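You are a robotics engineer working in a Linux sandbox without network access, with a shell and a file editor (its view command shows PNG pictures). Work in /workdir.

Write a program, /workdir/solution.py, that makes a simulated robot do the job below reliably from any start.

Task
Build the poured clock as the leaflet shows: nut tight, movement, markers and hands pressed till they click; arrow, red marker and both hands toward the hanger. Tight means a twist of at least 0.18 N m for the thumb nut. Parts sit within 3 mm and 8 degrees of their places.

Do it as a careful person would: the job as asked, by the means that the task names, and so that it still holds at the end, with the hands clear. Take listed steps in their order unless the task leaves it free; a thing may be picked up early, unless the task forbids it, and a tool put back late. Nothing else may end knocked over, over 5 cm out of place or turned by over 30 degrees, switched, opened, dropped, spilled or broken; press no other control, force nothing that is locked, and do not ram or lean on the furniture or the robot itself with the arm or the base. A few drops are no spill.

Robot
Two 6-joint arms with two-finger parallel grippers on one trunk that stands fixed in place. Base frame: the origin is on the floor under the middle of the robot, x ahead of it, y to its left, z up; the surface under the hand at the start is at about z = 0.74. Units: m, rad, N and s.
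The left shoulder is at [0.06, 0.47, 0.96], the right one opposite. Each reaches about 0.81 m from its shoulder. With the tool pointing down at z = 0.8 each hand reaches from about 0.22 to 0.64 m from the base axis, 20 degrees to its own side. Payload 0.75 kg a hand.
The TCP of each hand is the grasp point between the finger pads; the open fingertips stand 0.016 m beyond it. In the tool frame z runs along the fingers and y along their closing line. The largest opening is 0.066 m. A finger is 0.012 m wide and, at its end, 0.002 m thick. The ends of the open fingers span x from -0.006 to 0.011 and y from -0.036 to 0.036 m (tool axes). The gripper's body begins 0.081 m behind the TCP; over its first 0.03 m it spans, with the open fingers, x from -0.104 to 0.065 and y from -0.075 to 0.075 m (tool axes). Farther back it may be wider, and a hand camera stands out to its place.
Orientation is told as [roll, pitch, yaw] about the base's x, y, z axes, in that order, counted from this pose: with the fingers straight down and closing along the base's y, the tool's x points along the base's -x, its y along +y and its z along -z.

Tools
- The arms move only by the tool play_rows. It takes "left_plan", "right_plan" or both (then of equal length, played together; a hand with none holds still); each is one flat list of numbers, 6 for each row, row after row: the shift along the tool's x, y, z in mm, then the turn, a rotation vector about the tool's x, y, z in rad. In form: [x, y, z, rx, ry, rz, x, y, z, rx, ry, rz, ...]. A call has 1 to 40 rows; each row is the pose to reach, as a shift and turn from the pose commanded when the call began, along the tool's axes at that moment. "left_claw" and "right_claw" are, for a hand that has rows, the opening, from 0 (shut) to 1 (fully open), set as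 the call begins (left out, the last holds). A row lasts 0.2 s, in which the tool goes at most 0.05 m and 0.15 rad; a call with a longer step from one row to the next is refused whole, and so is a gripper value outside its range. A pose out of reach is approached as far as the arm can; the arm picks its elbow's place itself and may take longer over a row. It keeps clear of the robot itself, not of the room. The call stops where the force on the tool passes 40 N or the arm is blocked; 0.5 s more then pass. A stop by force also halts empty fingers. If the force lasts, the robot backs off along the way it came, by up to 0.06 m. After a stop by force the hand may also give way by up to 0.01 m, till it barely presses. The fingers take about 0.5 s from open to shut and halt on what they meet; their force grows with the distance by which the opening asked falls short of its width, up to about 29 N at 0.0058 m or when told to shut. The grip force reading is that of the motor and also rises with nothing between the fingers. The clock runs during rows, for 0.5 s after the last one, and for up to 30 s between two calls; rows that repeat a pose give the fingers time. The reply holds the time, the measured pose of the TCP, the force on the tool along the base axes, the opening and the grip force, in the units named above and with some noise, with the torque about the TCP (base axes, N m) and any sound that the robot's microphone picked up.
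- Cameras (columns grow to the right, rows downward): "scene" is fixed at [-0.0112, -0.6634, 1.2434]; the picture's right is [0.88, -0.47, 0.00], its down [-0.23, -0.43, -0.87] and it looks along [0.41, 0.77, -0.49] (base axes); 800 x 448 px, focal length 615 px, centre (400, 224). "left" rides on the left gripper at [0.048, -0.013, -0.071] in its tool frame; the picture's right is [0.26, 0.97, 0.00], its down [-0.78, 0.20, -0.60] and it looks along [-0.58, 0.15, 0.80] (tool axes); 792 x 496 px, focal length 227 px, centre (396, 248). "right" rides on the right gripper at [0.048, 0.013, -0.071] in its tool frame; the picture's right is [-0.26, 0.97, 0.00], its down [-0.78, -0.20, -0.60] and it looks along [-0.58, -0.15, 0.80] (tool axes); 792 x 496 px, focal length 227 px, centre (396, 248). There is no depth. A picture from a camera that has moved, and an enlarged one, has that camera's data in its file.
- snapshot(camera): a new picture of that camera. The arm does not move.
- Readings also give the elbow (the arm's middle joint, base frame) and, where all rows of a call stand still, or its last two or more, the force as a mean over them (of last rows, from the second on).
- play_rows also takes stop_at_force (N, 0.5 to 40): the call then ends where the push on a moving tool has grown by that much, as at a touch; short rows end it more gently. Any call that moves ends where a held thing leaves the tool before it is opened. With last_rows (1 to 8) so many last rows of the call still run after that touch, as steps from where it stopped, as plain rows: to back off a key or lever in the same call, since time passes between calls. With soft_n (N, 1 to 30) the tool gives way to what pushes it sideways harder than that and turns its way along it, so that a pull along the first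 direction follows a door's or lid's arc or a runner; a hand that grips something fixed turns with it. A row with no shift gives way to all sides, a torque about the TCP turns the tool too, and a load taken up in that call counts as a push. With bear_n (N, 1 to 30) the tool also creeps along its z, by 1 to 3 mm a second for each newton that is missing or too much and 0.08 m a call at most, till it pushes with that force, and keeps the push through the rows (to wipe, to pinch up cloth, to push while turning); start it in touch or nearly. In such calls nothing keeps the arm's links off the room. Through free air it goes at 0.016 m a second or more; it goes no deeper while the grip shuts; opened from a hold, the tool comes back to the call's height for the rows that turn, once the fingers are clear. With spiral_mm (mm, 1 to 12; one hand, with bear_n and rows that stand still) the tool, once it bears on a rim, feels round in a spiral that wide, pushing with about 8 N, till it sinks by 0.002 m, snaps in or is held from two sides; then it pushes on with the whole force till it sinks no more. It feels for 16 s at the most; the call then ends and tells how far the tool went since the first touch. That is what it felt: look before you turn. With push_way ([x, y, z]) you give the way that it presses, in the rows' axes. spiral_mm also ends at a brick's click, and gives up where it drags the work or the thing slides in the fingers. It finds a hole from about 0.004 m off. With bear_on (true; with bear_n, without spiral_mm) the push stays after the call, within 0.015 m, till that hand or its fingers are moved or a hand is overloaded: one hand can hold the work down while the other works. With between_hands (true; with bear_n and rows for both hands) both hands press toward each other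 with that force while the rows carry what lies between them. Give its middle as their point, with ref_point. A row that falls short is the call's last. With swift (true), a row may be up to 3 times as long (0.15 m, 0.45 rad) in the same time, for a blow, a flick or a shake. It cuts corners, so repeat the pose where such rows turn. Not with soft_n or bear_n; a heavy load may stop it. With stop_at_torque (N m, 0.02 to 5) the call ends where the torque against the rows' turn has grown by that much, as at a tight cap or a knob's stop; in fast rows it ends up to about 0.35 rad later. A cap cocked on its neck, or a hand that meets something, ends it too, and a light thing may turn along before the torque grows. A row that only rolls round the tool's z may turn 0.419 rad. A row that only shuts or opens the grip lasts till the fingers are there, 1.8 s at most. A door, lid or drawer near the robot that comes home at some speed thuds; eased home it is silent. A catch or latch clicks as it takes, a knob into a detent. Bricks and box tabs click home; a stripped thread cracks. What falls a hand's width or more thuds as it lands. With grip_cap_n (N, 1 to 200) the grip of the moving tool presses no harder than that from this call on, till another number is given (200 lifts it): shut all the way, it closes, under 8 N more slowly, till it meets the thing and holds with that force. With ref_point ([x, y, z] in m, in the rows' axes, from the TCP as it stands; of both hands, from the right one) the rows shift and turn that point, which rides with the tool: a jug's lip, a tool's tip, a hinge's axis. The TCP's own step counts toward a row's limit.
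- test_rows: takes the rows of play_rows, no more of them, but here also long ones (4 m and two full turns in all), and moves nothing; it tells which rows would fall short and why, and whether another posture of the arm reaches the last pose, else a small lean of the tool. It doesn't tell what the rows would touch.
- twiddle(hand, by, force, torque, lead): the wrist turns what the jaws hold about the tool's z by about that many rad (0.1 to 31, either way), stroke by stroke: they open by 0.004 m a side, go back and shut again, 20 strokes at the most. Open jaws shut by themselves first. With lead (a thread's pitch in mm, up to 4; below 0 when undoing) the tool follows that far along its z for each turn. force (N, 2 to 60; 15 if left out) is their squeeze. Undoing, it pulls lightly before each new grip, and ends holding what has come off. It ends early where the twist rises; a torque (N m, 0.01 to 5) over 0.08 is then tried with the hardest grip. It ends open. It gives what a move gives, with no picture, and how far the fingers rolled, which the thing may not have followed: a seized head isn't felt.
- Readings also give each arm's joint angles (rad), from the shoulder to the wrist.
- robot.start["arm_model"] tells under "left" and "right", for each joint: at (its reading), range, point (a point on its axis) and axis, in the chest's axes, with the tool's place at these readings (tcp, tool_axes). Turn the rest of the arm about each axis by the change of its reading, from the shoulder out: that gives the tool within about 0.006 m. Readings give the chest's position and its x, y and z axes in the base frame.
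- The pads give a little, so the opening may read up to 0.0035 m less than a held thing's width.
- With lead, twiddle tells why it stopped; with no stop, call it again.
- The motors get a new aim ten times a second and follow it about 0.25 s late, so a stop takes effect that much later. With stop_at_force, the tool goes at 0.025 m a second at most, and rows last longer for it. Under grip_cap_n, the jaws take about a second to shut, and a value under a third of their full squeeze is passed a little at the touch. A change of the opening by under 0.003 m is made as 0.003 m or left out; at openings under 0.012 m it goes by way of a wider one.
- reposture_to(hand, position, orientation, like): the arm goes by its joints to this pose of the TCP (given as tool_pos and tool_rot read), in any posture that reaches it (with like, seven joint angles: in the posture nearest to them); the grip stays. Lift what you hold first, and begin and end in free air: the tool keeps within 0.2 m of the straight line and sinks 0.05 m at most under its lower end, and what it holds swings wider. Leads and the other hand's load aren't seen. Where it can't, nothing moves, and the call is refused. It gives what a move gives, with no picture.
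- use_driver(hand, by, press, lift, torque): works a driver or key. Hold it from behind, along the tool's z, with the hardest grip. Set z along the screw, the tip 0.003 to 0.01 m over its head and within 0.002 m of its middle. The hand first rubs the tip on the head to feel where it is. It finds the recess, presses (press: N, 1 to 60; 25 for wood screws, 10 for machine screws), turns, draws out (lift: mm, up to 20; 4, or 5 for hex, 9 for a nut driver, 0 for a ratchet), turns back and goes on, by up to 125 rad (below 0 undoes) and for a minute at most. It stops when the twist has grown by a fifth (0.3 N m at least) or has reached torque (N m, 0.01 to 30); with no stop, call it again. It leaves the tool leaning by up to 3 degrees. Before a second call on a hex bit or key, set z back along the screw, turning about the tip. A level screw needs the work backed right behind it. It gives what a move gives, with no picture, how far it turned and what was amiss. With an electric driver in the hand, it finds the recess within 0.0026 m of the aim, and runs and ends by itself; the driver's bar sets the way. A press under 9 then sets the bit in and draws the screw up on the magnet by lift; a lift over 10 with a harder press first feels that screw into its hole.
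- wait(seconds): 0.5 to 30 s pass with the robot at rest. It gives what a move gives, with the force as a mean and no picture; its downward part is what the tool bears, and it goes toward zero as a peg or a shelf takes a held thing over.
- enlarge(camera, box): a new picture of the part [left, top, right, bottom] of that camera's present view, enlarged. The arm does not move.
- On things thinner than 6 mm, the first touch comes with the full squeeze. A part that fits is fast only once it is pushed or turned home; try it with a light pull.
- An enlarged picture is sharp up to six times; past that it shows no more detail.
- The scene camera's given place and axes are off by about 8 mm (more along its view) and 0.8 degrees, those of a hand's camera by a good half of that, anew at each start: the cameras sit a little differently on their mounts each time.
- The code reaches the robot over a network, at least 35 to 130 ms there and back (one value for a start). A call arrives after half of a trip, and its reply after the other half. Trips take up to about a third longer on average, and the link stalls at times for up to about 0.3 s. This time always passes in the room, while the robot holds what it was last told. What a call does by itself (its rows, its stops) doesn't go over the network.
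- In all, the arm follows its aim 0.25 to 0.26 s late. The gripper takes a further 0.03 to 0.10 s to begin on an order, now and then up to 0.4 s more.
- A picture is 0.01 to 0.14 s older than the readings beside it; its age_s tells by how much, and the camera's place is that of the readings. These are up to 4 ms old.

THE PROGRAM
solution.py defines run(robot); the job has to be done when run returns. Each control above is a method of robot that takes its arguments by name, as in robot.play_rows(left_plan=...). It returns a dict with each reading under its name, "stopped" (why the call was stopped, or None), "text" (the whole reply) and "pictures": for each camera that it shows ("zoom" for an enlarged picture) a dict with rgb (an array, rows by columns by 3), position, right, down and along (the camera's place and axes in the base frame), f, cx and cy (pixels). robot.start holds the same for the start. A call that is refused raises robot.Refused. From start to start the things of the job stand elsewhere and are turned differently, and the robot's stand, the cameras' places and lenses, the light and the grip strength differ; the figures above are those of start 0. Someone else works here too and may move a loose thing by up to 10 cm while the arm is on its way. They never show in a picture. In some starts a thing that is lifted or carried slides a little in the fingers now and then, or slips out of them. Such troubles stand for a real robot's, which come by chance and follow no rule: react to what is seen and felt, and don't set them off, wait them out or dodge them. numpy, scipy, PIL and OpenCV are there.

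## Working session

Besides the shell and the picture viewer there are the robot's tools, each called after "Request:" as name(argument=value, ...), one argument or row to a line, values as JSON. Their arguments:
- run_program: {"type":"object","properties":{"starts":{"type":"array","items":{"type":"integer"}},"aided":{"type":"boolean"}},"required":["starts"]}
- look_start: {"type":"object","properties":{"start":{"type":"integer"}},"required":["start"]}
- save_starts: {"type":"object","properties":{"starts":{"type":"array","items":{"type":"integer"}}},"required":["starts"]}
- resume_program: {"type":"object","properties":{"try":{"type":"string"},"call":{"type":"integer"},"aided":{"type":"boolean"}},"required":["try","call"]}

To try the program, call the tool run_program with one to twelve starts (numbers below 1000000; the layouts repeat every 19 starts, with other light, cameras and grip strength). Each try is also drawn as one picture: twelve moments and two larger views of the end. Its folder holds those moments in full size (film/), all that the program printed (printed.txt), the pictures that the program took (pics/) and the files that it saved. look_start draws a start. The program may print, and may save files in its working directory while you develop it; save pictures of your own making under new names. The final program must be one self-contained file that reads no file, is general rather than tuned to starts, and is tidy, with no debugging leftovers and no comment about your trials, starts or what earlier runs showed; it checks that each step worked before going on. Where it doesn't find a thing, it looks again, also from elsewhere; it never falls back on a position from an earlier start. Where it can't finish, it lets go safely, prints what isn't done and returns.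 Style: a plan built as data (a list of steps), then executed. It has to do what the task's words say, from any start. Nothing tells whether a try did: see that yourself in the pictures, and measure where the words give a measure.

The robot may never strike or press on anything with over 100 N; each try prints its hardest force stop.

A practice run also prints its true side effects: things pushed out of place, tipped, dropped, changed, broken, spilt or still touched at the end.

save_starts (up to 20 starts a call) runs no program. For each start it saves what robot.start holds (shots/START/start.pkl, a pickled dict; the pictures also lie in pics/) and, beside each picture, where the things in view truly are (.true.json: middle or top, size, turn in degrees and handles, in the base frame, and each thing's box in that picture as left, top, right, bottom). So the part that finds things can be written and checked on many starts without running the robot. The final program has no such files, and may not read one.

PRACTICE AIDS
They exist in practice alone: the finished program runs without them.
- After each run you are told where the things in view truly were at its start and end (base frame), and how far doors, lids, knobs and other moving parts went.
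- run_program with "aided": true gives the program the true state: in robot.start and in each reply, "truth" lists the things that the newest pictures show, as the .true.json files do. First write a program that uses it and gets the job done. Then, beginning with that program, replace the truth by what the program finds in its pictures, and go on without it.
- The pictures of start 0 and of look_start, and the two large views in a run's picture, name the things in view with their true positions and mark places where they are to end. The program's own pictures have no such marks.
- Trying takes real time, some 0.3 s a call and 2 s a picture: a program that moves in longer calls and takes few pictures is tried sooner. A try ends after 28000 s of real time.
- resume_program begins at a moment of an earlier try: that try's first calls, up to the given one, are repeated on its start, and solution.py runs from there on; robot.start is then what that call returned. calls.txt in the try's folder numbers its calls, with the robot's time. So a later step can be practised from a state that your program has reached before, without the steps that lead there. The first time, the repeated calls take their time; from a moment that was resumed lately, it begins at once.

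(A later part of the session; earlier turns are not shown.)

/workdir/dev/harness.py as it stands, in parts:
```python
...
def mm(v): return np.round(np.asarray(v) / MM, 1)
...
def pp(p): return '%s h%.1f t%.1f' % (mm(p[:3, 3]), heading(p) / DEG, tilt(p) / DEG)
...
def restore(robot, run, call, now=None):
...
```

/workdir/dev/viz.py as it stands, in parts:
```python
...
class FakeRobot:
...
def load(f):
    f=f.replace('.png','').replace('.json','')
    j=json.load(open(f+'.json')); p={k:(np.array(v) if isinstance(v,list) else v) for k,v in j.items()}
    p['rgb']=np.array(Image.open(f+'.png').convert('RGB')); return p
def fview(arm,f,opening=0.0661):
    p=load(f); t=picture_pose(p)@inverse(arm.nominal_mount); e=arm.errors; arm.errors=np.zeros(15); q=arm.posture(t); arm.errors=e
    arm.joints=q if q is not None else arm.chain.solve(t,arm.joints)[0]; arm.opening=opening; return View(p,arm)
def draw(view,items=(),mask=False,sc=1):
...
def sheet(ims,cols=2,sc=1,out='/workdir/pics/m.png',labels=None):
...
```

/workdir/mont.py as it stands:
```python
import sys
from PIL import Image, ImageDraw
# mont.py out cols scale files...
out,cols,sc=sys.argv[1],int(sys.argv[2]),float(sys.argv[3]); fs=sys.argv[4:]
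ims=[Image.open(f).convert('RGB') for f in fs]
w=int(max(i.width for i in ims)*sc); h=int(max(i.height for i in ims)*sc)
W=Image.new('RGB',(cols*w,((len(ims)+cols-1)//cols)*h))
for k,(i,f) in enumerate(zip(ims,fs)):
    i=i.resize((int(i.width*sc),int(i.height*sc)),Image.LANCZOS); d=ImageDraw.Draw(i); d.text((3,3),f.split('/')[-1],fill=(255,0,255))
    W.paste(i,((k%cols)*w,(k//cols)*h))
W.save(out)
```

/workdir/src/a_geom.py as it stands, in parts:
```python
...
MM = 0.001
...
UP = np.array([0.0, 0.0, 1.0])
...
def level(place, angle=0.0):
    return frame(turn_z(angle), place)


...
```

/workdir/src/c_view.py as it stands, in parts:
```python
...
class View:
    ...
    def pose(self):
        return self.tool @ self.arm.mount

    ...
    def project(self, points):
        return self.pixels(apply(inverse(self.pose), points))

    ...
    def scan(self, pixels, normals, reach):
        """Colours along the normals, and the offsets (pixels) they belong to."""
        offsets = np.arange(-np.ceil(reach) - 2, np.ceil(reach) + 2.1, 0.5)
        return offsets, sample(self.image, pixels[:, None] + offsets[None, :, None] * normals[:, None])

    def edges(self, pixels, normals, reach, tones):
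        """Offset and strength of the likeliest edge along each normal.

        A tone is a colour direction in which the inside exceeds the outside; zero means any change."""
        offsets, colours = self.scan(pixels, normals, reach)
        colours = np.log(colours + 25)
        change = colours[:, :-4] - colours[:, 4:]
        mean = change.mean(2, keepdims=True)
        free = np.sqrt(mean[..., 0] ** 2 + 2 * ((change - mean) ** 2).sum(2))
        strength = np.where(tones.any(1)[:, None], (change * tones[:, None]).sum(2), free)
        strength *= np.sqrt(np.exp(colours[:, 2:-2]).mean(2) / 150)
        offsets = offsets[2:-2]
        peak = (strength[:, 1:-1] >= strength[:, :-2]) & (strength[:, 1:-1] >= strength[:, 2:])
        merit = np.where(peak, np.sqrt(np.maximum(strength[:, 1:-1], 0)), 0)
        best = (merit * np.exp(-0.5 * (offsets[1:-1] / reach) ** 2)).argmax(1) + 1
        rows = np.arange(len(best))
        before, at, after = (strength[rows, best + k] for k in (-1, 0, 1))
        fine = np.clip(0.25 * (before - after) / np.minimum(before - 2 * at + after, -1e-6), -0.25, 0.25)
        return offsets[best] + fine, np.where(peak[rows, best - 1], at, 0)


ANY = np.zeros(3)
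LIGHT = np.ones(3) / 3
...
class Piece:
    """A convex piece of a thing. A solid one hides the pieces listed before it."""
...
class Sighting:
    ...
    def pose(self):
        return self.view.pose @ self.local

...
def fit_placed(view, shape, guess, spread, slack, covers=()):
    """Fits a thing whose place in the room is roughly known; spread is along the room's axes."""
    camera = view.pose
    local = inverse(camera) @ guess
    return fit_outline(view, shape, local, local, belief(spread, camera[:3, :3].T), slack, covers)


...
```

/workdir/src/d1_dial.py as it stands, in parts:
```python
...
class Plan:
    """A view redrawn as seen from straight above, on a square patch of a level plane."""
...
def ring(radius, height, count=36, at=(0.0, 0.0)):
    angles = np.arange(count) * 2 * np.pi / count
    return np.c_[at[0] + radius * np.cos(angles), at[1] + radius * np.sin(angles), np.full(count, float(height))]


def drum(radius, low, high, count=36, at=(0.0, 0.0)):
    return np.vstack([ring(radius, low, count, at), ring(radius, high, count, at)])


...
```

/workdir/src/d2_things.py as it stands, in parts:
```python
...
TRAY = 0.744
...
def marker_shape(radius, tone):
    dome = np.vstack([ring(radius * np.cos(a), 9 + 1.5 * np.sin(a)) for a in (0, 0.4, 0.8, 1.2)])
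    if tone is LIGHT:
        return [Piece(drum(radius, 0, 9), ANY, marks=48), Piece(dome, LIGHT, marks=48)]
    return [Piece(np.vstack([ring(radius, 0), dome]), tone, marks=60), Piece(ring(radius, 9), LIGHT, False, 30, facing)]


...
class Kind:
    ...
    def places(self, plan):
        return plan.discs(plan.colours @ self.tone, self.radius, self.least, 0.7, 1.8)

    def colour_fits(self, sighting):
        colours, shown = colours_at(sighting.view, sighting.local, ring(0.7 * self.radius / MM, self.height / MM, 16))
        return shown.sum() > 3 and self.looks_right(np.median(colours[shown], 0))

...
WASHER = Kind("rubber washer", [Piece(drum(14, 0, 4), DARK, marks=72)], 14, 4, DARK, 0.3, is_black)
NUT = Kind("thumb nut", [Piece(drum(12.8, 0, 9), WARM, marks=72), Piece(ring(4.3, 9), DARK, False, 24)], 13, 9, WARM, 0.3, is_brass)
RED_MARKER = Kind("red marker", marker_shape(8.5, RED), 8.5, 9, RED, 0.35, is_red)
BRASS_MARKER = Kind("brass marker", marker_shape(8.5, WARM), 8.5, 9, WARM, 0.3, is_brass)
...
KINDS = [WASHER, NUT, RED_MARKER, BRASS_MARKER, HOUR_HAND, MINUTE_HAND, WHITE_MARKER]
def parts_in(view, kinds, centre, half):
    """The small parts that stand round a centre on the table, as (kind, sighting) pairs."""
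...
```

```bash
cd /workdir && for f in x4 x5 x6 x7 x8; do echo "#### $f"; cat dev/$f.py; done; cat dev/viz.py; cat runs/017_start0/printed.txt | tail -70; tail -15 runs/017_start0/calls.txt; ls runs/017_start0 runs/017_start0/pics
```

```text
#### x4
def experiment(robot):
    cell = Cell(robot); arm = cell.left
    find_cameras(cell); study_dial(cell); say(arm.errors, pp(cell.dial), truth('dial'))
    place_case(cell); say(pp(cell.case))
    travel(arm, viewing_pose(arm, cell.case[:3, 3], 0.25)); cell.case = locator(arm, 'case', case_places, fit_case, TABLE, 0.12)(cell.case); say(pp(cell.case), truth('case'))
    find_movement(cell); say(pp(cell.movement), truth('movement'), arm.bias, arm.band)
    def grasp(m): return hand_pose(apply(m, [-5 * MM, 0, 9 * MM]), heading(m))
    m = approach(arm, cell.movement, grasp, 0.06, 0.066, locator(arm, 'movement', movement_places, fit_movement, TRAY, 0.05)); g = grasp(m)
    take(arm, g, 56 * MM, 0.018)
    held = inverse(arm.tool) @ m
    r = arm.move(raised(arm.tool, 0.03)); say(brief(r))
    seat = lambda: raised(cell.case, CASE_FLOOR)
    travel(arm, raised(seat(), 0.025) @ inverse(held))
    for h in (0.010,):
        v = arm.look(); s = fit_held(v, MOVEMENT, held, [2, 2, 2, 2, 2, 3], 4 * MM); say(pg(held, s.in_hand)); held = s.in_hand
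        c = fit_placed(v, CASE, cell.case, [3, 3, 1, .3, .3, 2], 2.5 * MM, loops_of(v, MOVEMENT, s.local)); overlay(v, [(MOVEMENT, s.local), (CASE, c.local)])
        say(s.quality, c.quality, pg(cell.case, c.pose), 'part:', pg(seat(), s.pose)); cell.case = levelled(c.pose, TABLE)
        goal = raised(seat(), h) @ inverse(held); arm.move(goal, pace=0.012); arm.settle(goal, 0.8 * MM); say(pg(seat(), arm.tool @ held))
    cell.held = held; checkpoint(cell, 'over')
    goal = seat() @ inverse(held)
    r = arm.move(raised(goal, 0.002), pace=0.004, free=False); say(pg(seat(), arm.tool @ held), brief(r))
    r = arm.play([arm.command] * 3, bear_n=22, spiral_mm=4); say(pg(seat(), arm.tool @ held), brief(r))
    v = arm.look(); s = fit_held(v, MOVEMENT, held, [2, 2, 2, 2, 2, 3], 4 * MM); say(pg(held, s.in_hand), truth('movement'), truth('case'))
    arm.anchor(); let_go(arm, 0.066); checkpoint(cell, 'in')
#### x5
def experiment(robot):
    cell = Cell(robot); rng = np.random.default_rng(1); P = np.array([0, 0, TIP])
    for arm, base, pitch in ((cell.left, np.array([0.36, 0.08, 0.86]), 0.0), (cell.right, np.array([0.36, 0.02, 0.86]), 0.3)):
        if arm is cell.left: cell.park(cell.right)
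        else: cell.park(cell.left)
        for k in range(10):
            spot = base + rng.uniform(-.04, .04, 3) * [1, 1, 0]
            goal = hand_pose(spot, outward(arm, spot) + rng.uniform(-1, 1) * (pitch == 0), pitch)
            err = lambda: str(mm(turn_z(-outward(arm, spot)) @ (apply(arm.tool, P) - apply(goal, P))))
            out = []
            arm.move(raised(goal, 0.05), raised(goal, 0.018)); out.append(err())
            arm.move(raised(goal, 0.009), pace=0.012); out.append(err())
            for h in (5, 2.5, 0):
                arm.creep(raised(goal, h * MM), P); out.append(err())
            t = np.round(gap(arm.tool, goal)[3:] / DEG, 1)
            arm.creep(raised(goal, 4 * MM), P); out.append('| ' + err())
            arm.creep(raised(goal, 0 * MM), P); out.append(err())
            say(' '.join(out), t)
        say(arm.droop)
    arm = cell.right
    for rows in (1, 8, 1, 8):
        arm.move(hand_pose(np.array([0.33, -0.2, 0.88]), 0.9)); c = arm.chain.solve(arm.command, arm.joints)[0]; out = []
        for k in range(9):
            d = np.array([-12, 0, -16, 0, 16, 0]) * 0.001
            arm.play([arm.chain.forward(c + d * (i + 1) / rows)[0] for i in range(rows)]); c = c + d; out.append((c - arm.joints) * 1e3)
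        out = np.array(out)[2:]; say(rows, np.round(out[:, [0, 2, 4]].T, 1), np.diff(out, axis=0).std(0))
#### x6
def experiment(robot):
    cell = restore(robot, '013_start0', 58); arm = cell.left; held = cell.held
    for a in cell.arms: a.droop = np.array([0, 0.042, 0.035, 0, 0, 0]); a.wander = np.zeros(6)
    seat = lambda: raised(cell.case, CASE_FLOOR)
    point = apply(held, [-0.005, 0, 0])
    for k in range(5):
        goal = raised(seat(), 5.5 * MM) @ inverse(held)
        a = arm.line_up(goal, point, 4 * MM); say('aside', mm(a), pg(seat(), arm.tool @ held))
        r = arm.lower(goal, point, 5 * MM); say(pg(seat(), arm.tool @ held), brief(r), truth('movement'))
        v = arm.look(); s = fit_held(v, MOVEMENT, held, [2, 2, 2, 2, 2, 3], 3 * MM); say('in hand', pg(held, s.in_hand), s.quality)
        if (arm.tool @ held)[2, 3] - seat()[2, 3] < 3.5 * MM: break
    goal = arm.tool
    for f in (5, 10, 15, 20, 25, 30):
        r = arm.play([arm.lean(goal, -f * UP, point)] * 2); say(f, pg(seat(), arm.tool @ held), brief(r), truth('movement'))
    v = arm.look(); s = fit_held(v, MOVEMENT, held, [2, 2, 2, 2, 2, 3], 3 * MM); say('in hand', pg(held, s.in_hand), s.quality, truth('movement'))
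    r = arm.play([arm.lean(arm.tool, 0 * UP, point)] * 2); arm.grip(0.066); arm.move(raised(arm.tool, 0.06)); arm.look(); say(truth('movement'))
    checkpoint(cell, 'in')
#### x7
def experiment(robot):
    cell = restore(robot, '015_start0', 73); arm = cell.left
    travel(arm, viewing_pose(arm, cell.case[:3, 3], 0.22)); v = arm.look(cell.case[:3, 3], 0.12)
    m = fit_placed(v, MOVEMENT, raised(cell.case, CASE_FLOOR), [5, 5, 3, 1, 1, 2], 4 * MM)
    c = fit_placed(v, CASE_OUTSIDE, cell.case, [5, 5, 3, 1, 1, 2], 4 * MM); say(pp(m.pose), m.quality, pp(c.pose), c.quality, truth('case'))
    cell.case = levelled(c.pose, TABLE)
    def grasp(d): return hand_pose(apply(d, [0, 87.7 * MM, -1.6 * MM]), heading(d), lean=-18 * DEG)
    def locate(guess):
        s = cell.pattern.find(arm.look(), guess); say('dial', pp(s.pose), s.count); return level(s.pose[:3, 3], heading(s.pose))
    d = approach(arm, cell.dial, grasp, 0.05, 0.04, locate)
    take(arm, grasp(d), 26 * MM, 0.015); say(brief(LAST['reply']), pg(grasp(d), arm.tool), truth('dial'))
    held = inverse(arm.tool) @ d
    def see():
        s = cell.pattern.find(arm.look(), arm.tool @ held, (5, 5, 5, 5, 5, 5)); say('held', pg(arm.tool @ held, s.pose), s.count, pp(s.pose), truth('dial')); return s.in_hand
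    held = see()
    r = arm.move(raised(arm.tool, 0.035), pace=0.015); say(brief(r)); held = see()
    seat = raised(cell.case, FACE)
    arm.move(raised(seat, 0.058) @ inverse(held), pace=0.03); held = see()
    cell.held = held; checkpoint(cell, 'over')
    point = held[:3, 3]
    goal = raised(seat, 0.035) @ inverse(held); arm.move(raised(goal, 0.008), pace=0.012); arm.line_up(goal, point, 5 * MM); say(pg(seat, arm.tool @ held))
    r = arm.lower(goal, point, 4 * MM); say(pg(seat, arm.tool @ held), brief(r)); held = see()
    for h in (24, 17, 10, 4, -2):
        r = arm.move(raised(seat, h * MM) @ inverse(held), pace=0.004, free=False); say(h, pg(seat, arm.tool @ held), brief(r), truth('case')); held = see()
    arm.grip(0.04); arm.move(raised(arm.tool, 0.05)); s = cell.pattern.find(arm.look(), seat); say(pp(s.pose), truth('dial'), truth('case'))
    checkpoint(cell, 'on')
#### x8
def experiment(robot):
    cell = restore(robot, '016_start0', 102); arm = cell.right
    cell.dial = raised(cell.case, FACE); mid = cell.dial[:3, 3]
    cell.park(cell.left)
    for d, tw, p in ((0.25, 0, 0), (0.17, 0, 0.5), (0.17, 1.2, 0), (0.17, -1.2, 0)):
        travel(arm, viewing_pose(arm, mid, d, tw, p)); s = cell.pattern.find(arm.look(), cell.dial, (20, 20, 15, 6, 6, 10))
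        say(pp(s.pose), s.count); arm.learn(s, TABLE + FACE, 'dial'); cell.dial = levelled(s.pose, TABLE + FACE); say('   ', pp(s.pose), arm.errors[:9])
    cell.parts = []
    for x, y in ((0.36, -0.2), (0.5, -0.2), (0.66, -0.2)):
        spot = np.array([x, y, TRAY]); travel(arm, viewing_pose(arm, spot, 0.3, -outward(arm, spot) * 0.6)); v = arm.look(spot, 0.14); t = time.time()
        found = parts_in(v, KINDS, spot, 0.2); overlay(v, [(k.shape, s.local) for k, s in found])
        for k, s in found: say(k.name, pp(s.pose), round(s.quality, 2))
        say(time.time() - t); cell.parts += [(k, s.pose) for k, s in found]
        print([(t['name'], t['centre'], t['size'], t['foot_top_z'], t['yaw']) for t in LAST['truth'] if 'hand' in t['name']])
    arm.grip(0.066); checkpoint(cell, 'surveyed')
import sys,json,pickle,glob
from PIL import Image, ImageDraw
for _f in sorted(glob.glob('/workdir/src/*.py')): exec(compile(open(_f).read(),_f,'exec'))
np.set_printoptions(precision=4,suppress=True,linewidth=170)
class FakeRobot:
    def __init__(s,n): s.start=pickle.load(open(f'/workdir/shots/{n}/start.pkl','rb'))
def load(f):
    f=f.replace('.png','').replace('.json','')
    j=json.load(open(f+'.json')); p={k:(np.array(v) if isinstance(v,list) else v) for k,v in j.items()}
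    p['rgb']=np.array(Image.open(f+'.png').convert('RGB')); return p
def fview(arm,f,opening=0.0661):
    p=load(f); t=picture_pose(p)@inverse(arm.nominal_mount); e=arm.errors; arm.errors=np.zeros(15); q=arm.posture(t); arm.errors=e
    arm.joints=q if q is not None else arm.chain.solve(t,arm.joints)[0]; arm.opening=opening; return View(p,arm)
def draw(view,items=(),mask=False,sc=1):
    im=view.rgb.copy()
    if mask:
        g=np.mgrid[0:view.size[0]:3,0:view.size[1]:3].reshape(2,-1).T; h=~view.shows(view.rays(g)*0.3)
        im[g[h,1],g[h,0]]=(255,0,0)
    im=cv2.resize(im,None,fx=sc,fy=sc,interpolation=cv2.INTER_CUBIC)
    for shape,local,*col in items:
        P,N,_=marks_of(view,shape,local)
        for u in (view.pixels(apply(local,P))+.5)*sc-.5: cv2.circle(im,(int(u[0]*8),int(u[1]*8)),8,col[0] if col else (255,0,255),-1,cv2.LINE_AA,3)
    return im
def sheet(ims,cols=2,sc=1,out='/workdir/pics/m.png',labels=None):
    ims=[Image.fromarray(i) for i in ims]; w=int(max(i.width for i in ims)*sc); h=int(max(i.height for i in ims)*sc)
    W=Image.new('RGB',(cols*w,((len(ims)+cols-1)//cols)*h))
    for k,i in enumerate(ims):
        i=i.resize((int(i.width*sc),int(i.height*sc)),Image.LANCZOS)
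        if labels: ImageDraw.Draw(i).text((3,3),str(labels[k]),fill=(255,0,255))
        W.paste(i,((k%cols)*w,(k//cols)*h))
    W.save(out)
[105 113s] [331.8  65.8 774.8] h25.2 t3.6 442
[105 113s]     [352.3  56.5 772. ] h25.9 t0.0 [-0.      0.0021  0.0009 -0.0612 -0.0078 -0.0106  0.     -0.     -0.0008]
[107 115s] [352.7  56.2 772.8] h25.7 t0.6 437
[107 115s]     [352.6  55.3 772.1] h24.3 t0.0 [-0.0001 -0.0014 -0.0011 -0.063   0.0003  0.0162 -0.      0.     -0.0034]
[109 119s] [352.5  55.4 772.4] h24.3 t0.1 383
[109 119s]     [353.   55.7 772.1] h24.4 t0.0 [-0.0001  0.0021 -0.0035 -0.0634 -0.0011  0.0143  0.     -0.     -0.0024]
[111 124s] [353.4  55.6 772.3] h24.5 t0.2 386
[111 124s]     [353.4  55.5 772.2] h24.3 t0.1 [-0.      0.005  -0.0053 -0.0643 -0.0013  0.0175 -0.      0.     -0.0013]
[113 126s] rubber washer [ 450.2 -136.6  751.7] h0.0 t0.1 1.0
[113 126s] white marker [ 295.6 -128.2  745.3] h1.8 t0.1 0.97
[113 126s] white marker [ 345.3 -130.1  745.2] h0.4 t0.2 0.97
[113 126s] hour hand [ 456.5 -212.   745.6] h-2.1 t0.1 0.94
[113 126s] thumb nut [ 502.7 -160.8  744.8] h-0.3 t0.2 0.93
[113 126s] white marker [ 339.4 -285.1  745.5] h2.3 t0.1 0.9
[113 126s] white marker [ 393.1 -183.6  744.8] h-1.6 t0.2 0.9
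[113 126s] white marker [ 289.8 -283.3  745.2] h-0.2 t0.4 0.88
[113 126s] white marker [ 391.  -235.3  745.4] h-1.4 t0.0 0.86
[113 126s] brass marker [ 343.7 -181.5  742.8] h-18.6 t0.9 0.85
[113 126s] red marker [ 291.1 -232.   740.6] h-0.3 t1.4 0.85
[113 126s] white marker [ 293.7 -180.   745.6] h-1.2 t0.3 0.84
[113 126s] minute hand [ 454.1 -276.8  744.2] h-2.0 t0.4 0.83
[113 126s] white marker [ 341.5 -233.5  744.7] h-0.0 t0.3 0.81
[113 126s] brass marker [ 389.7 -287.4  742.8] h4.8 t0.1 0.64
[113 126s] 1.9855289459228516
[]
[115 130s] rubber washer [ 450.1 -136.7  752. ] h1.4 t0.2 1.0
[115 130s] thumb nut [ 504.2 -159.5  738.4] h-2.8 t0.9 1.0
[115 130s] hour hand [ 457.2 -211.8  744.5] h-2.2 t0.0 1.0
[115 130s] minute hand [ 455.2 -277.2  741.4] h-2.0 t0.3 0.76
[115 130s] 1.546339511871338
[]
[117 133s] 1.4801058769226074
[]
[118 135s] checkpoint surveyed
[118 135s] end; real 53 s
104 113.4 s play_rows
105 113.4 s snapshot
106 115.2 s play_rows
107 115.2 s snapshot
108 118.8 s play_rows
109 118.8 s snapshot
110 123.9 s play_rows
111 124.0 s snapshot
112 126.5 s play_rows
113 126.5 s enlarge
114 130.1 s play_rows
115 130.1 s enlarge
116 133.1 s play_rows
117 133.1 s enlarge
118 135.3 s play_rows
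runs/017_start0:
calls.txt
ck_0118.pkl
film
film.png
log.pkl
ov_0113.png
ov_0115.png
ov_0117.png
pics
printed.txt
solution.py

runs/017_start0/pics:
124_left.json
124_left.png
128_right.json
128_right.png
130_right.json
130_right.png
132_right.json
132_right.png
135_right.json
135_right.png
137_zoom.json
137_zoom.png
139_zoom.json
139_zoom.png
142_zoom.json
142_zoom.png
```

View /workdir/runs/017_start0/film.png

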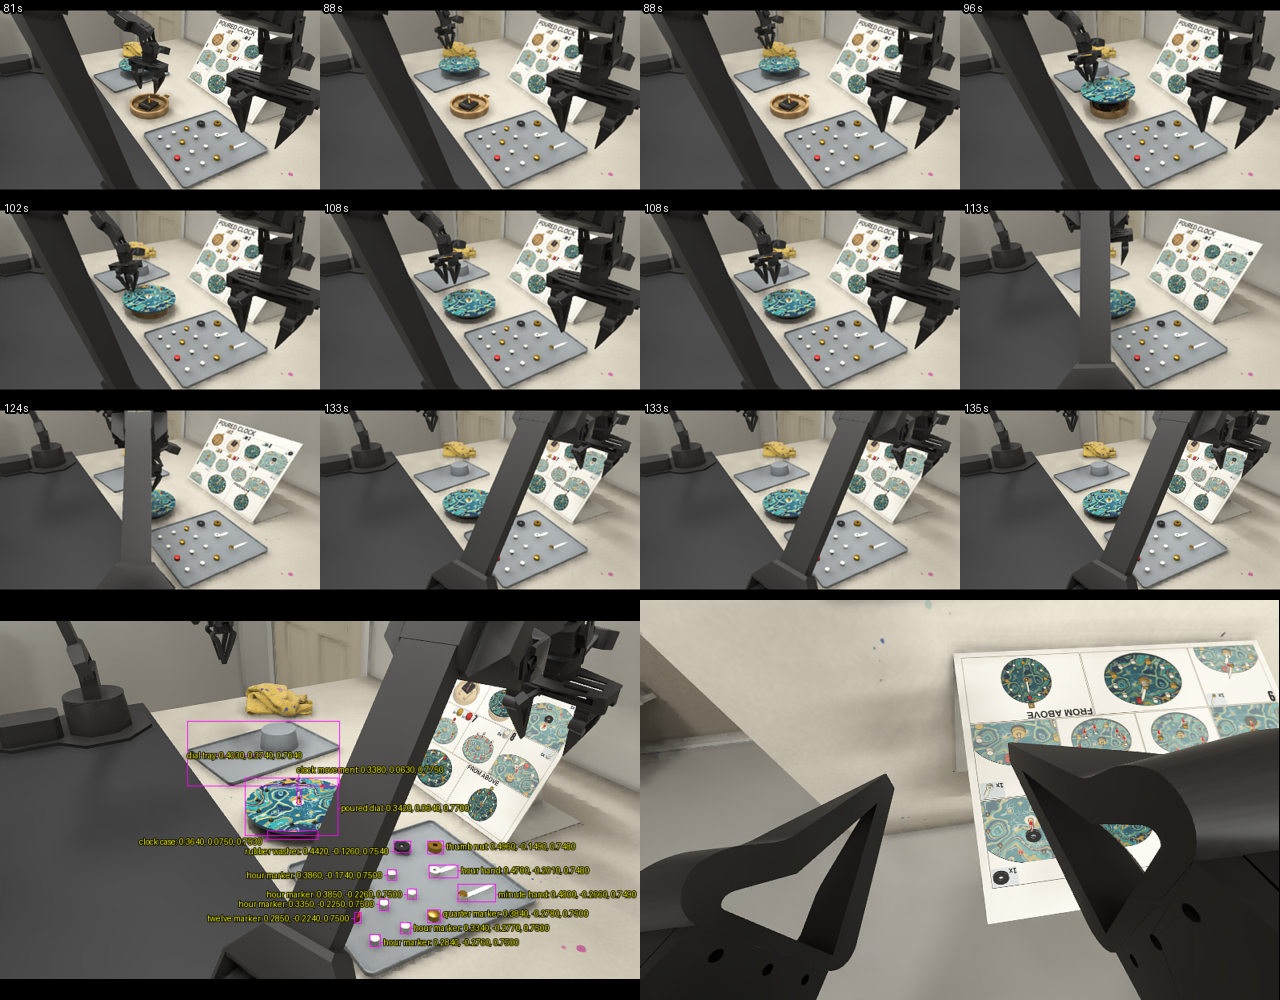

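View /workdir/runs/017_start0/ov_0113.png

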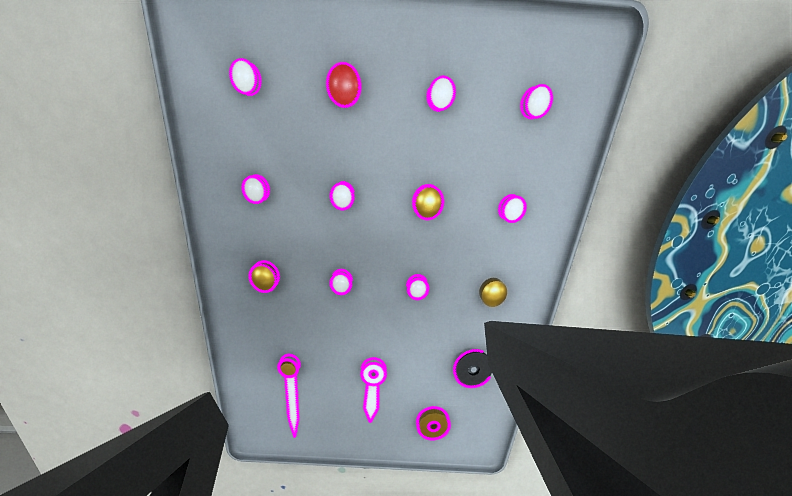

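```bash
cd /workdir && cat > dev/t1.py <<'EOF'
exec(open('/workdir/dev/viz.py').read()); exec(open('/workdir/dev/harness.py').read())
class R: pass
robot=FakeRobot(0)
cell=restore(robot,'017_start0',118); arm=cell.right
v=fview(arm,'runs/017_start0/pics/137_zoom')
spot=np.array([.36,-.2,TRAY])
plan=Plan(v,spot+11*MM*UP,.2,1.25*MM)
ims=[]
for kind in (BRASS_MARKER,RED_MARKER):
  for top in kind.places(plan)[:25]:
    s=fit_placed(v,kind.shape,level(top-kind.height*UP),[4,4,3,1,1,10],4*MM); s=fit_placed(v,kind.shape,s.pose,[2,2,2,.7,.7,6],1.2*MM)
    print(kind.name,mm(top),pp(s.pose),round(s.quality,2),s.count,kind.colour_fits(s))
    if kind.colour_fits(s):
        u=v.project(s.pose[:3,3]); im=draw(v,[(kind.shape,s.local)],sc=8); x,y=(u*8).astype(int); ims.append(im[max(y-220,0):y+220,x-220:x+220])
sheet(ims,3)
EOF
python3 dev/t1.py
```

```text
brass marker [ 388.8 -285.   755. ] [ 390.5 -287.3  740.4] h6.9 t0.3 0.66 49 True
brass marker [ 393.8 -132.5  755. ] [ 395.1 -131.3  744.3] h0.8 t0.3 0.59 44 True
brass marker [ 343.8 -181.2  755. ] [ 343.8 -181.   743.4] h-2.0 t0.8 0.84 62 True
brass marker [ 292.5 -231.2  755. ] [ 291.4 -231.6  740.6] h5.8 t1.4 0.85 60 False
brass marker [ 453.8 -275.   755. ] [ 451.6 -275.7  745.2] h0.8 t0.1 0.25 19 True
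brass marker [ 506.3 -158.7  755. ] [ 504.2 -157.4  746.2] h-0.2 t0.1 0.32 24 True
brass marker [345.   -2.5 755. ] [344.2  -2.6 747. ] h1.6 t0.4 0.36 27 False
brass marker [ 492.5 -162.5  755. ] [ 490.  -163.6  745. ] h0.9 t0.0 0.16 12 True
brass marker [388.8 -16.2 755. ] [387.2 -17.8 745.2] h-0.9 t0.1 0.2 15 False
red marker [ 292.5 -231.2  755. ] [ 291.3 -231.6  740.4] h0.2 t1.4 0.85 60 True
red marker [ 388.8 -285.   755. ] [ 389.7 -286.6  743.8] h0.1 t0.3 0.68 50 False
red marker [ 393.8 -132.5  755. ] [ 395.1 -131.2  744.2] h0.7 t0.4 0.62 46 False
red marker [ 343.8 -181.2  755. ] [ 343.8 -180.8  742.2] h-17.5 t1.1 0.88 64 False
red marker [ 453.8 -275.   755. ] [ 451.7 -275.8  745.2] h0.3 t0.1 0.24 18 False
red marker [345.   -2.5 755. ] [344.5  -2.1 746.2] h3.3 t0.3 0.31 23 False
red marker [387.5 -15.  755. ] [388.6 -14.8 747.1] h-0.3 t0.3 0.31 23 False
red marker [ 506.3 -158.7  755. ] [ 505.3 -159.5  746.4] h-1.0 t0.0 0.25 19 False
red marker [ 492.5 -162.5  755. ] [ 489.9 -163.3  745.2] h-0.1 t0.0 0.13 10 False
```

View /workdir/pics/m.png

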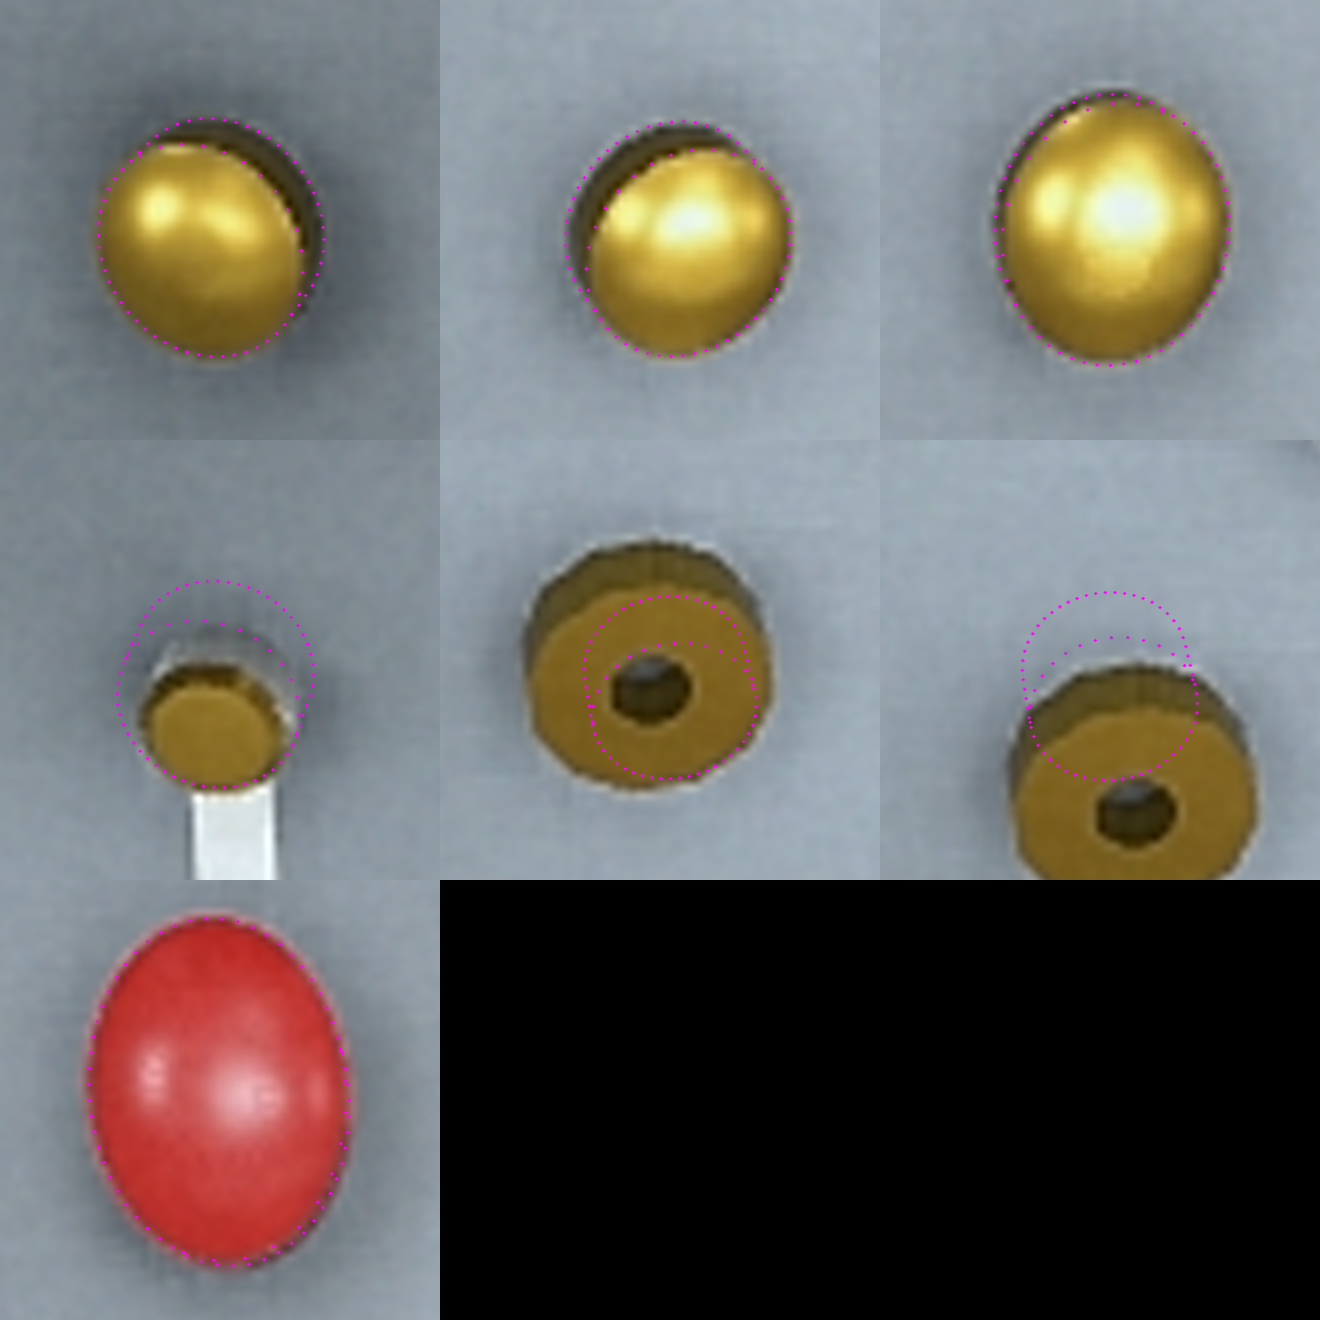

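```bash
cd /workdir && python3 - <<'EOF'
import re
p='src/c_view.py'; s=open(p).read()
old=s[s.index("        offsets, colours = self.scan(pixels, normals, reach)\n"):s.index("ANY = np.zeros(3)")]
new='''        offsets, plain = self.scan(pixels, normals, reach)
        colours = np.log(plain + 25)
        change = colours[:, :-4] - colours[:, 4:]
        mean = change.mean(2, keepdims=True)
        free = np.sqrt(mean[..., 0] ** 2 + 2 * ((change - mean) ** 2).sum(2))
        strength = np.where(tones.any(1)[:, None], (change * tones[:, None]).sum(2), free)
        strength *= np.sqrt(np.exp(colours[:, 2:-2]).mean(2) / 150)
        offsets = offsets[2:-2]
        peak = (strength[:, 1:-1] >= strength[:, :-2]) & (strength[:, 1:-1] >= strength[:, 2:])
        merit = np.where(peak, np.sqrt(np.maximum(strength[:, 1:-1], 0)), 0)
        best = (merit * np.exp(-0.5 * (offsets[1:-1] / reach) ** 2)).argmax(1) + 1
        rows = np.arange(len(best))
        found = np.where(peak[rows, best - 1], strength[rows, best], 0)
        change = plain[:, :-4] - plain[:, 4:]
        steepness = (change * change[rows, best][:, None]).sum(2)
        for _ in range(2):
            best = np.clip(best + np.argmax([steepness[rows, best + k] for k in (-1, 0, 1)], 0) - 1, 1, len(offsets) - 2)
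        before, at, after = (steepness[rows, best + k] for k in (-1, 0, 1))
        return offsets[best] + np.clip(0.25 * (before - after) / np.minimum(before - 2 * at + after, -1e-6), -0.25, 0.25), found


'''
s=s.replace(old,new); open(p,'w').write(s)
p='src/d2_things.py'; s=open(p).read()
s=s.replace('''    if tone is LIGHT:
        return [Piece(drum(radius, 0, 9), ANY, marks=48), Piece(dome, LIGHT, marks=48)]
    return [Piece(np.vstack([ring(radius, 0), dome]), tone, marks=60), Piece(ring(radius, 9), LIGHT, False, 30, facing)]
''','''    return [Piece(drum(radius, 0, 9), ANY, marks=48), Piece(dome, tone, marks=48)]
''')
open(p,'w').write(s)
EOF
cat > dev/t1.py <<'EOF'
exec(open('/workdir/dev/viz.py').read()); exec(open('/workdir/dev/harness.py').read())
robot=FakeRobot(0)
cell=restore(robot,'017_start0',118); arm=cell.right
for f,x in (('137',.36),('139',.5)):
    v=fview(arm,'runs/017_start0/pics/%s_zoom'%f)
    for k,s in parts_in(v,KINDS,np.array([x,-.2,TRAY]),.2): print(k.name,pp(s.pose),round(s.quality,2))
    print()
EOF
python3 dev/t1.py
```

```text
rubber washer [ 450.2 -135.8  751.4] h-1.6 t0.2 1.0
white marker [ 295.5 -127.8  745.2] h0.5 t0.1 0.99
white marker [ 345.2 -129.6  745.3] h1.0 t0.2 0.97
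minute hand [ 454.8 -275.9  743.8] h-2.1 t0.8 0.95
thumb nut [ 504.5 -159.3  741.7] h1.1 t0.4 0.95
hour hand [ 456.4 -211.1  745.8] h-1.9 t0.1 0.94
red marker [ 291.9 -231.2  744.8] h1.4 t0.5 0.93
white marker [ 393.1 -183.   744.9] h-1.3 t0.3 0.91
brass marker [ 390.2 -287.   742.3] h1.7 t0.2 0.9
brass marker [ 395.4 -130.8  743.5] h-3.1 t0.4 0.9
brass marker [ 343.4 -181.2  744.7] h-2.7 t0.3 0.87
white marker [ 339.7 -284.5  745.2] h2.4 t0.1 0.87
white marker [ 290.2 -282.8  745. ] h-0.6 t0.4 0.87
white marker [ 391.2 -234.6  745.3] h-0.9 t0.1 0.86
white marker [ 293.8 -179.6  745.6] h-1.0 t0.3 0.84
white marker [ 341.6 -233.   744.8] h0.1 t0.3 0.81

rubber washer [ 450.4 -136.3  752. ] h1.7 t0.2 1.0
hour hand [ 457.5 -211.4  744.7] h-2.1 t0.0 1.0
minute hand [ 455.2 -276.4  743.2] h-2.1 t0.3 0.85
thumb nut [ 503.9 -159.7  741.7] h2.9 t0.5 0.84
```

```bash
cd /workdir && sed -i 's/drum(12.8, 0, 9)/drum(12.7, 0, 9)/' src/d2_things.py && python3 - <<'EOF'
import json,glob
for n in range(19):
    T={}
    for f in glob.glob(f'shots/{n}/**/*.true.json',recursive=True):
        d=json.load(open(f)); d=d if isinstance(d,list) else d.get('things',d)
        for t in d: T.setdefault(t['name'],set()).add((tuple(t['centre'][:2]),t['yaw'],tuple(t['size'])))
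    if n==0: print(list(T))
    print(n,{k:[(a,b) for a,b,c in v] for k,v in T.items() if any(w in k for w in ('leaf','nut','washer','hand','case','parts'))})
EOF
python3 mont.py pics/m.png 4 0.45 $(for n in $(seq 0 18); do ls shots/$n/pics/*scene.png; done)
```

```text
['clock case', 'poured dial', 'rubber washer', 'clock movement', 'thumb nut', 'twelve marker', 'hour marker', 'quarter marker']
0 {'clock case': [((0.391, 0.11), -78.0)], 'rubber washer': [((0.442, -0.126), 89.0)], 'thumb nut': [((0.496, -0.149), -31.0)]}
1 {'clock case': [((0.443, 0.038), 33.0)], 'rubber washer': [((0.494, -0.189), 89.0)], 'thumb nut': [((0.727, -0.268), -110.0)]}
2 {'clock case': [((0.499, 0.133), -158.0)], 'rubber washer': [((0.502, -0.084), 90.0)], 'thumb nut': [((0.59, -0.119), 136.0)]}
3 {'clock case': [((0.371, 0.112), 135.0)], 'rubber washer': [((0.44, -0.096), 92.0)], 'thumb nut': [((0.615, -0.159), -64.0)]}
4 {'clock case': [((0.438, 0.118), -166.0)], 'rubber washer': [((0.437, -0.069), 93.0)], 'thumb nut': [((0.577, -0.1), 131.0)]}
5 {'clock case': [((0.384, 0.145), -54.0)], 'rubber washer': [((0.447, -0.09), 90.0)], 'thumb nut': [((0.636, -0.156), -94.0)]}
6 {'clock case': [((0.435, 0.031), 53.0)], 'rubber washer': [((0.488, -0.214), 92.0)], 'thumb nut': [((0.726, -0.256), -140.0)]}
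7 {'clock case': [((0.4, 0.126), -54.0)], 'rubber washer': [((0.447, -0.09), 90.0)], 'thumb nut': [((0.572, -0.064), -118.0)]}
8 {'clock case': [((0.464, 0.209), -33.0)], 'rubber washer': [((0.444, 0.005), 87.0)], 'thumb nut': [((0.625, -0.067), -152.0)]}
9 {'clock case': [((0.413, 0.138), -113.0)], 'rubber washer': [((0.447, -0.09), 90.0)], 'thumb nut': [((0.671, -0.161), 158.0)]}
10 {'clock case': [((0.494, 0.026), 16.0)], 'rubber washer': [((0.497, -0.19), 90.0)], 'thumb nut': [((0.72, -0.243), -125.0)]}
11 {'clock case': [((0.466, 0.062), 82.0)], 'rubber washer': [((0.452, -0.127), 85.0)], 'thumb nut': [((0.6, -0.14), -91.0)]}
12 {'clock case': [((0.343, 0.195), 71.0)], 'rubber washer': [((0.439, -0.027), 96.0)], 'thumb nut': [((0.531, -0.196), -109.0)]}
13 {'clock case': [((0.377, -0.021), -107.0)], 'rubber washer': [((0.436, -0.195), 92.0)], 'thumb nut': [((0.567, -0.21), 38.0)]}
14 {'clock case': [((0.437, 0.128), -14.0)], 'rubber washer': [((0.499, -0.067), 88.0)], 'thumb nut': [((0.583, -0.077), -41.0)]}
15 {'clock case': [((0.398, 0.116), 25.0)], 'rubber washer': [((0.449, -0.083), 91.0)], 'thumb nut': [((0.505, -0.111), -165.0)]}
16 {'clock case': [((0.393, 0.017), -83.0)], 'rubber washer': [((0.447, -0.14), 90.0)], 'thumb nut': [((0.575, -0.115), 90.0)]}
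17 {'clock case': [((0.451, 0.099), -108.0)], 'rubber washer': [((0.492, -0.127), 88.0)], 'thumb nut': [((0.644, -0.147), -69.0)]}
18 {'clock case': [((0.418, 0.173), 59.0)], 'rubber washer': [((0.489, -0.087), 90.0)], 'thumb nut': [((0.547, -0.071), 75.0)]}
```

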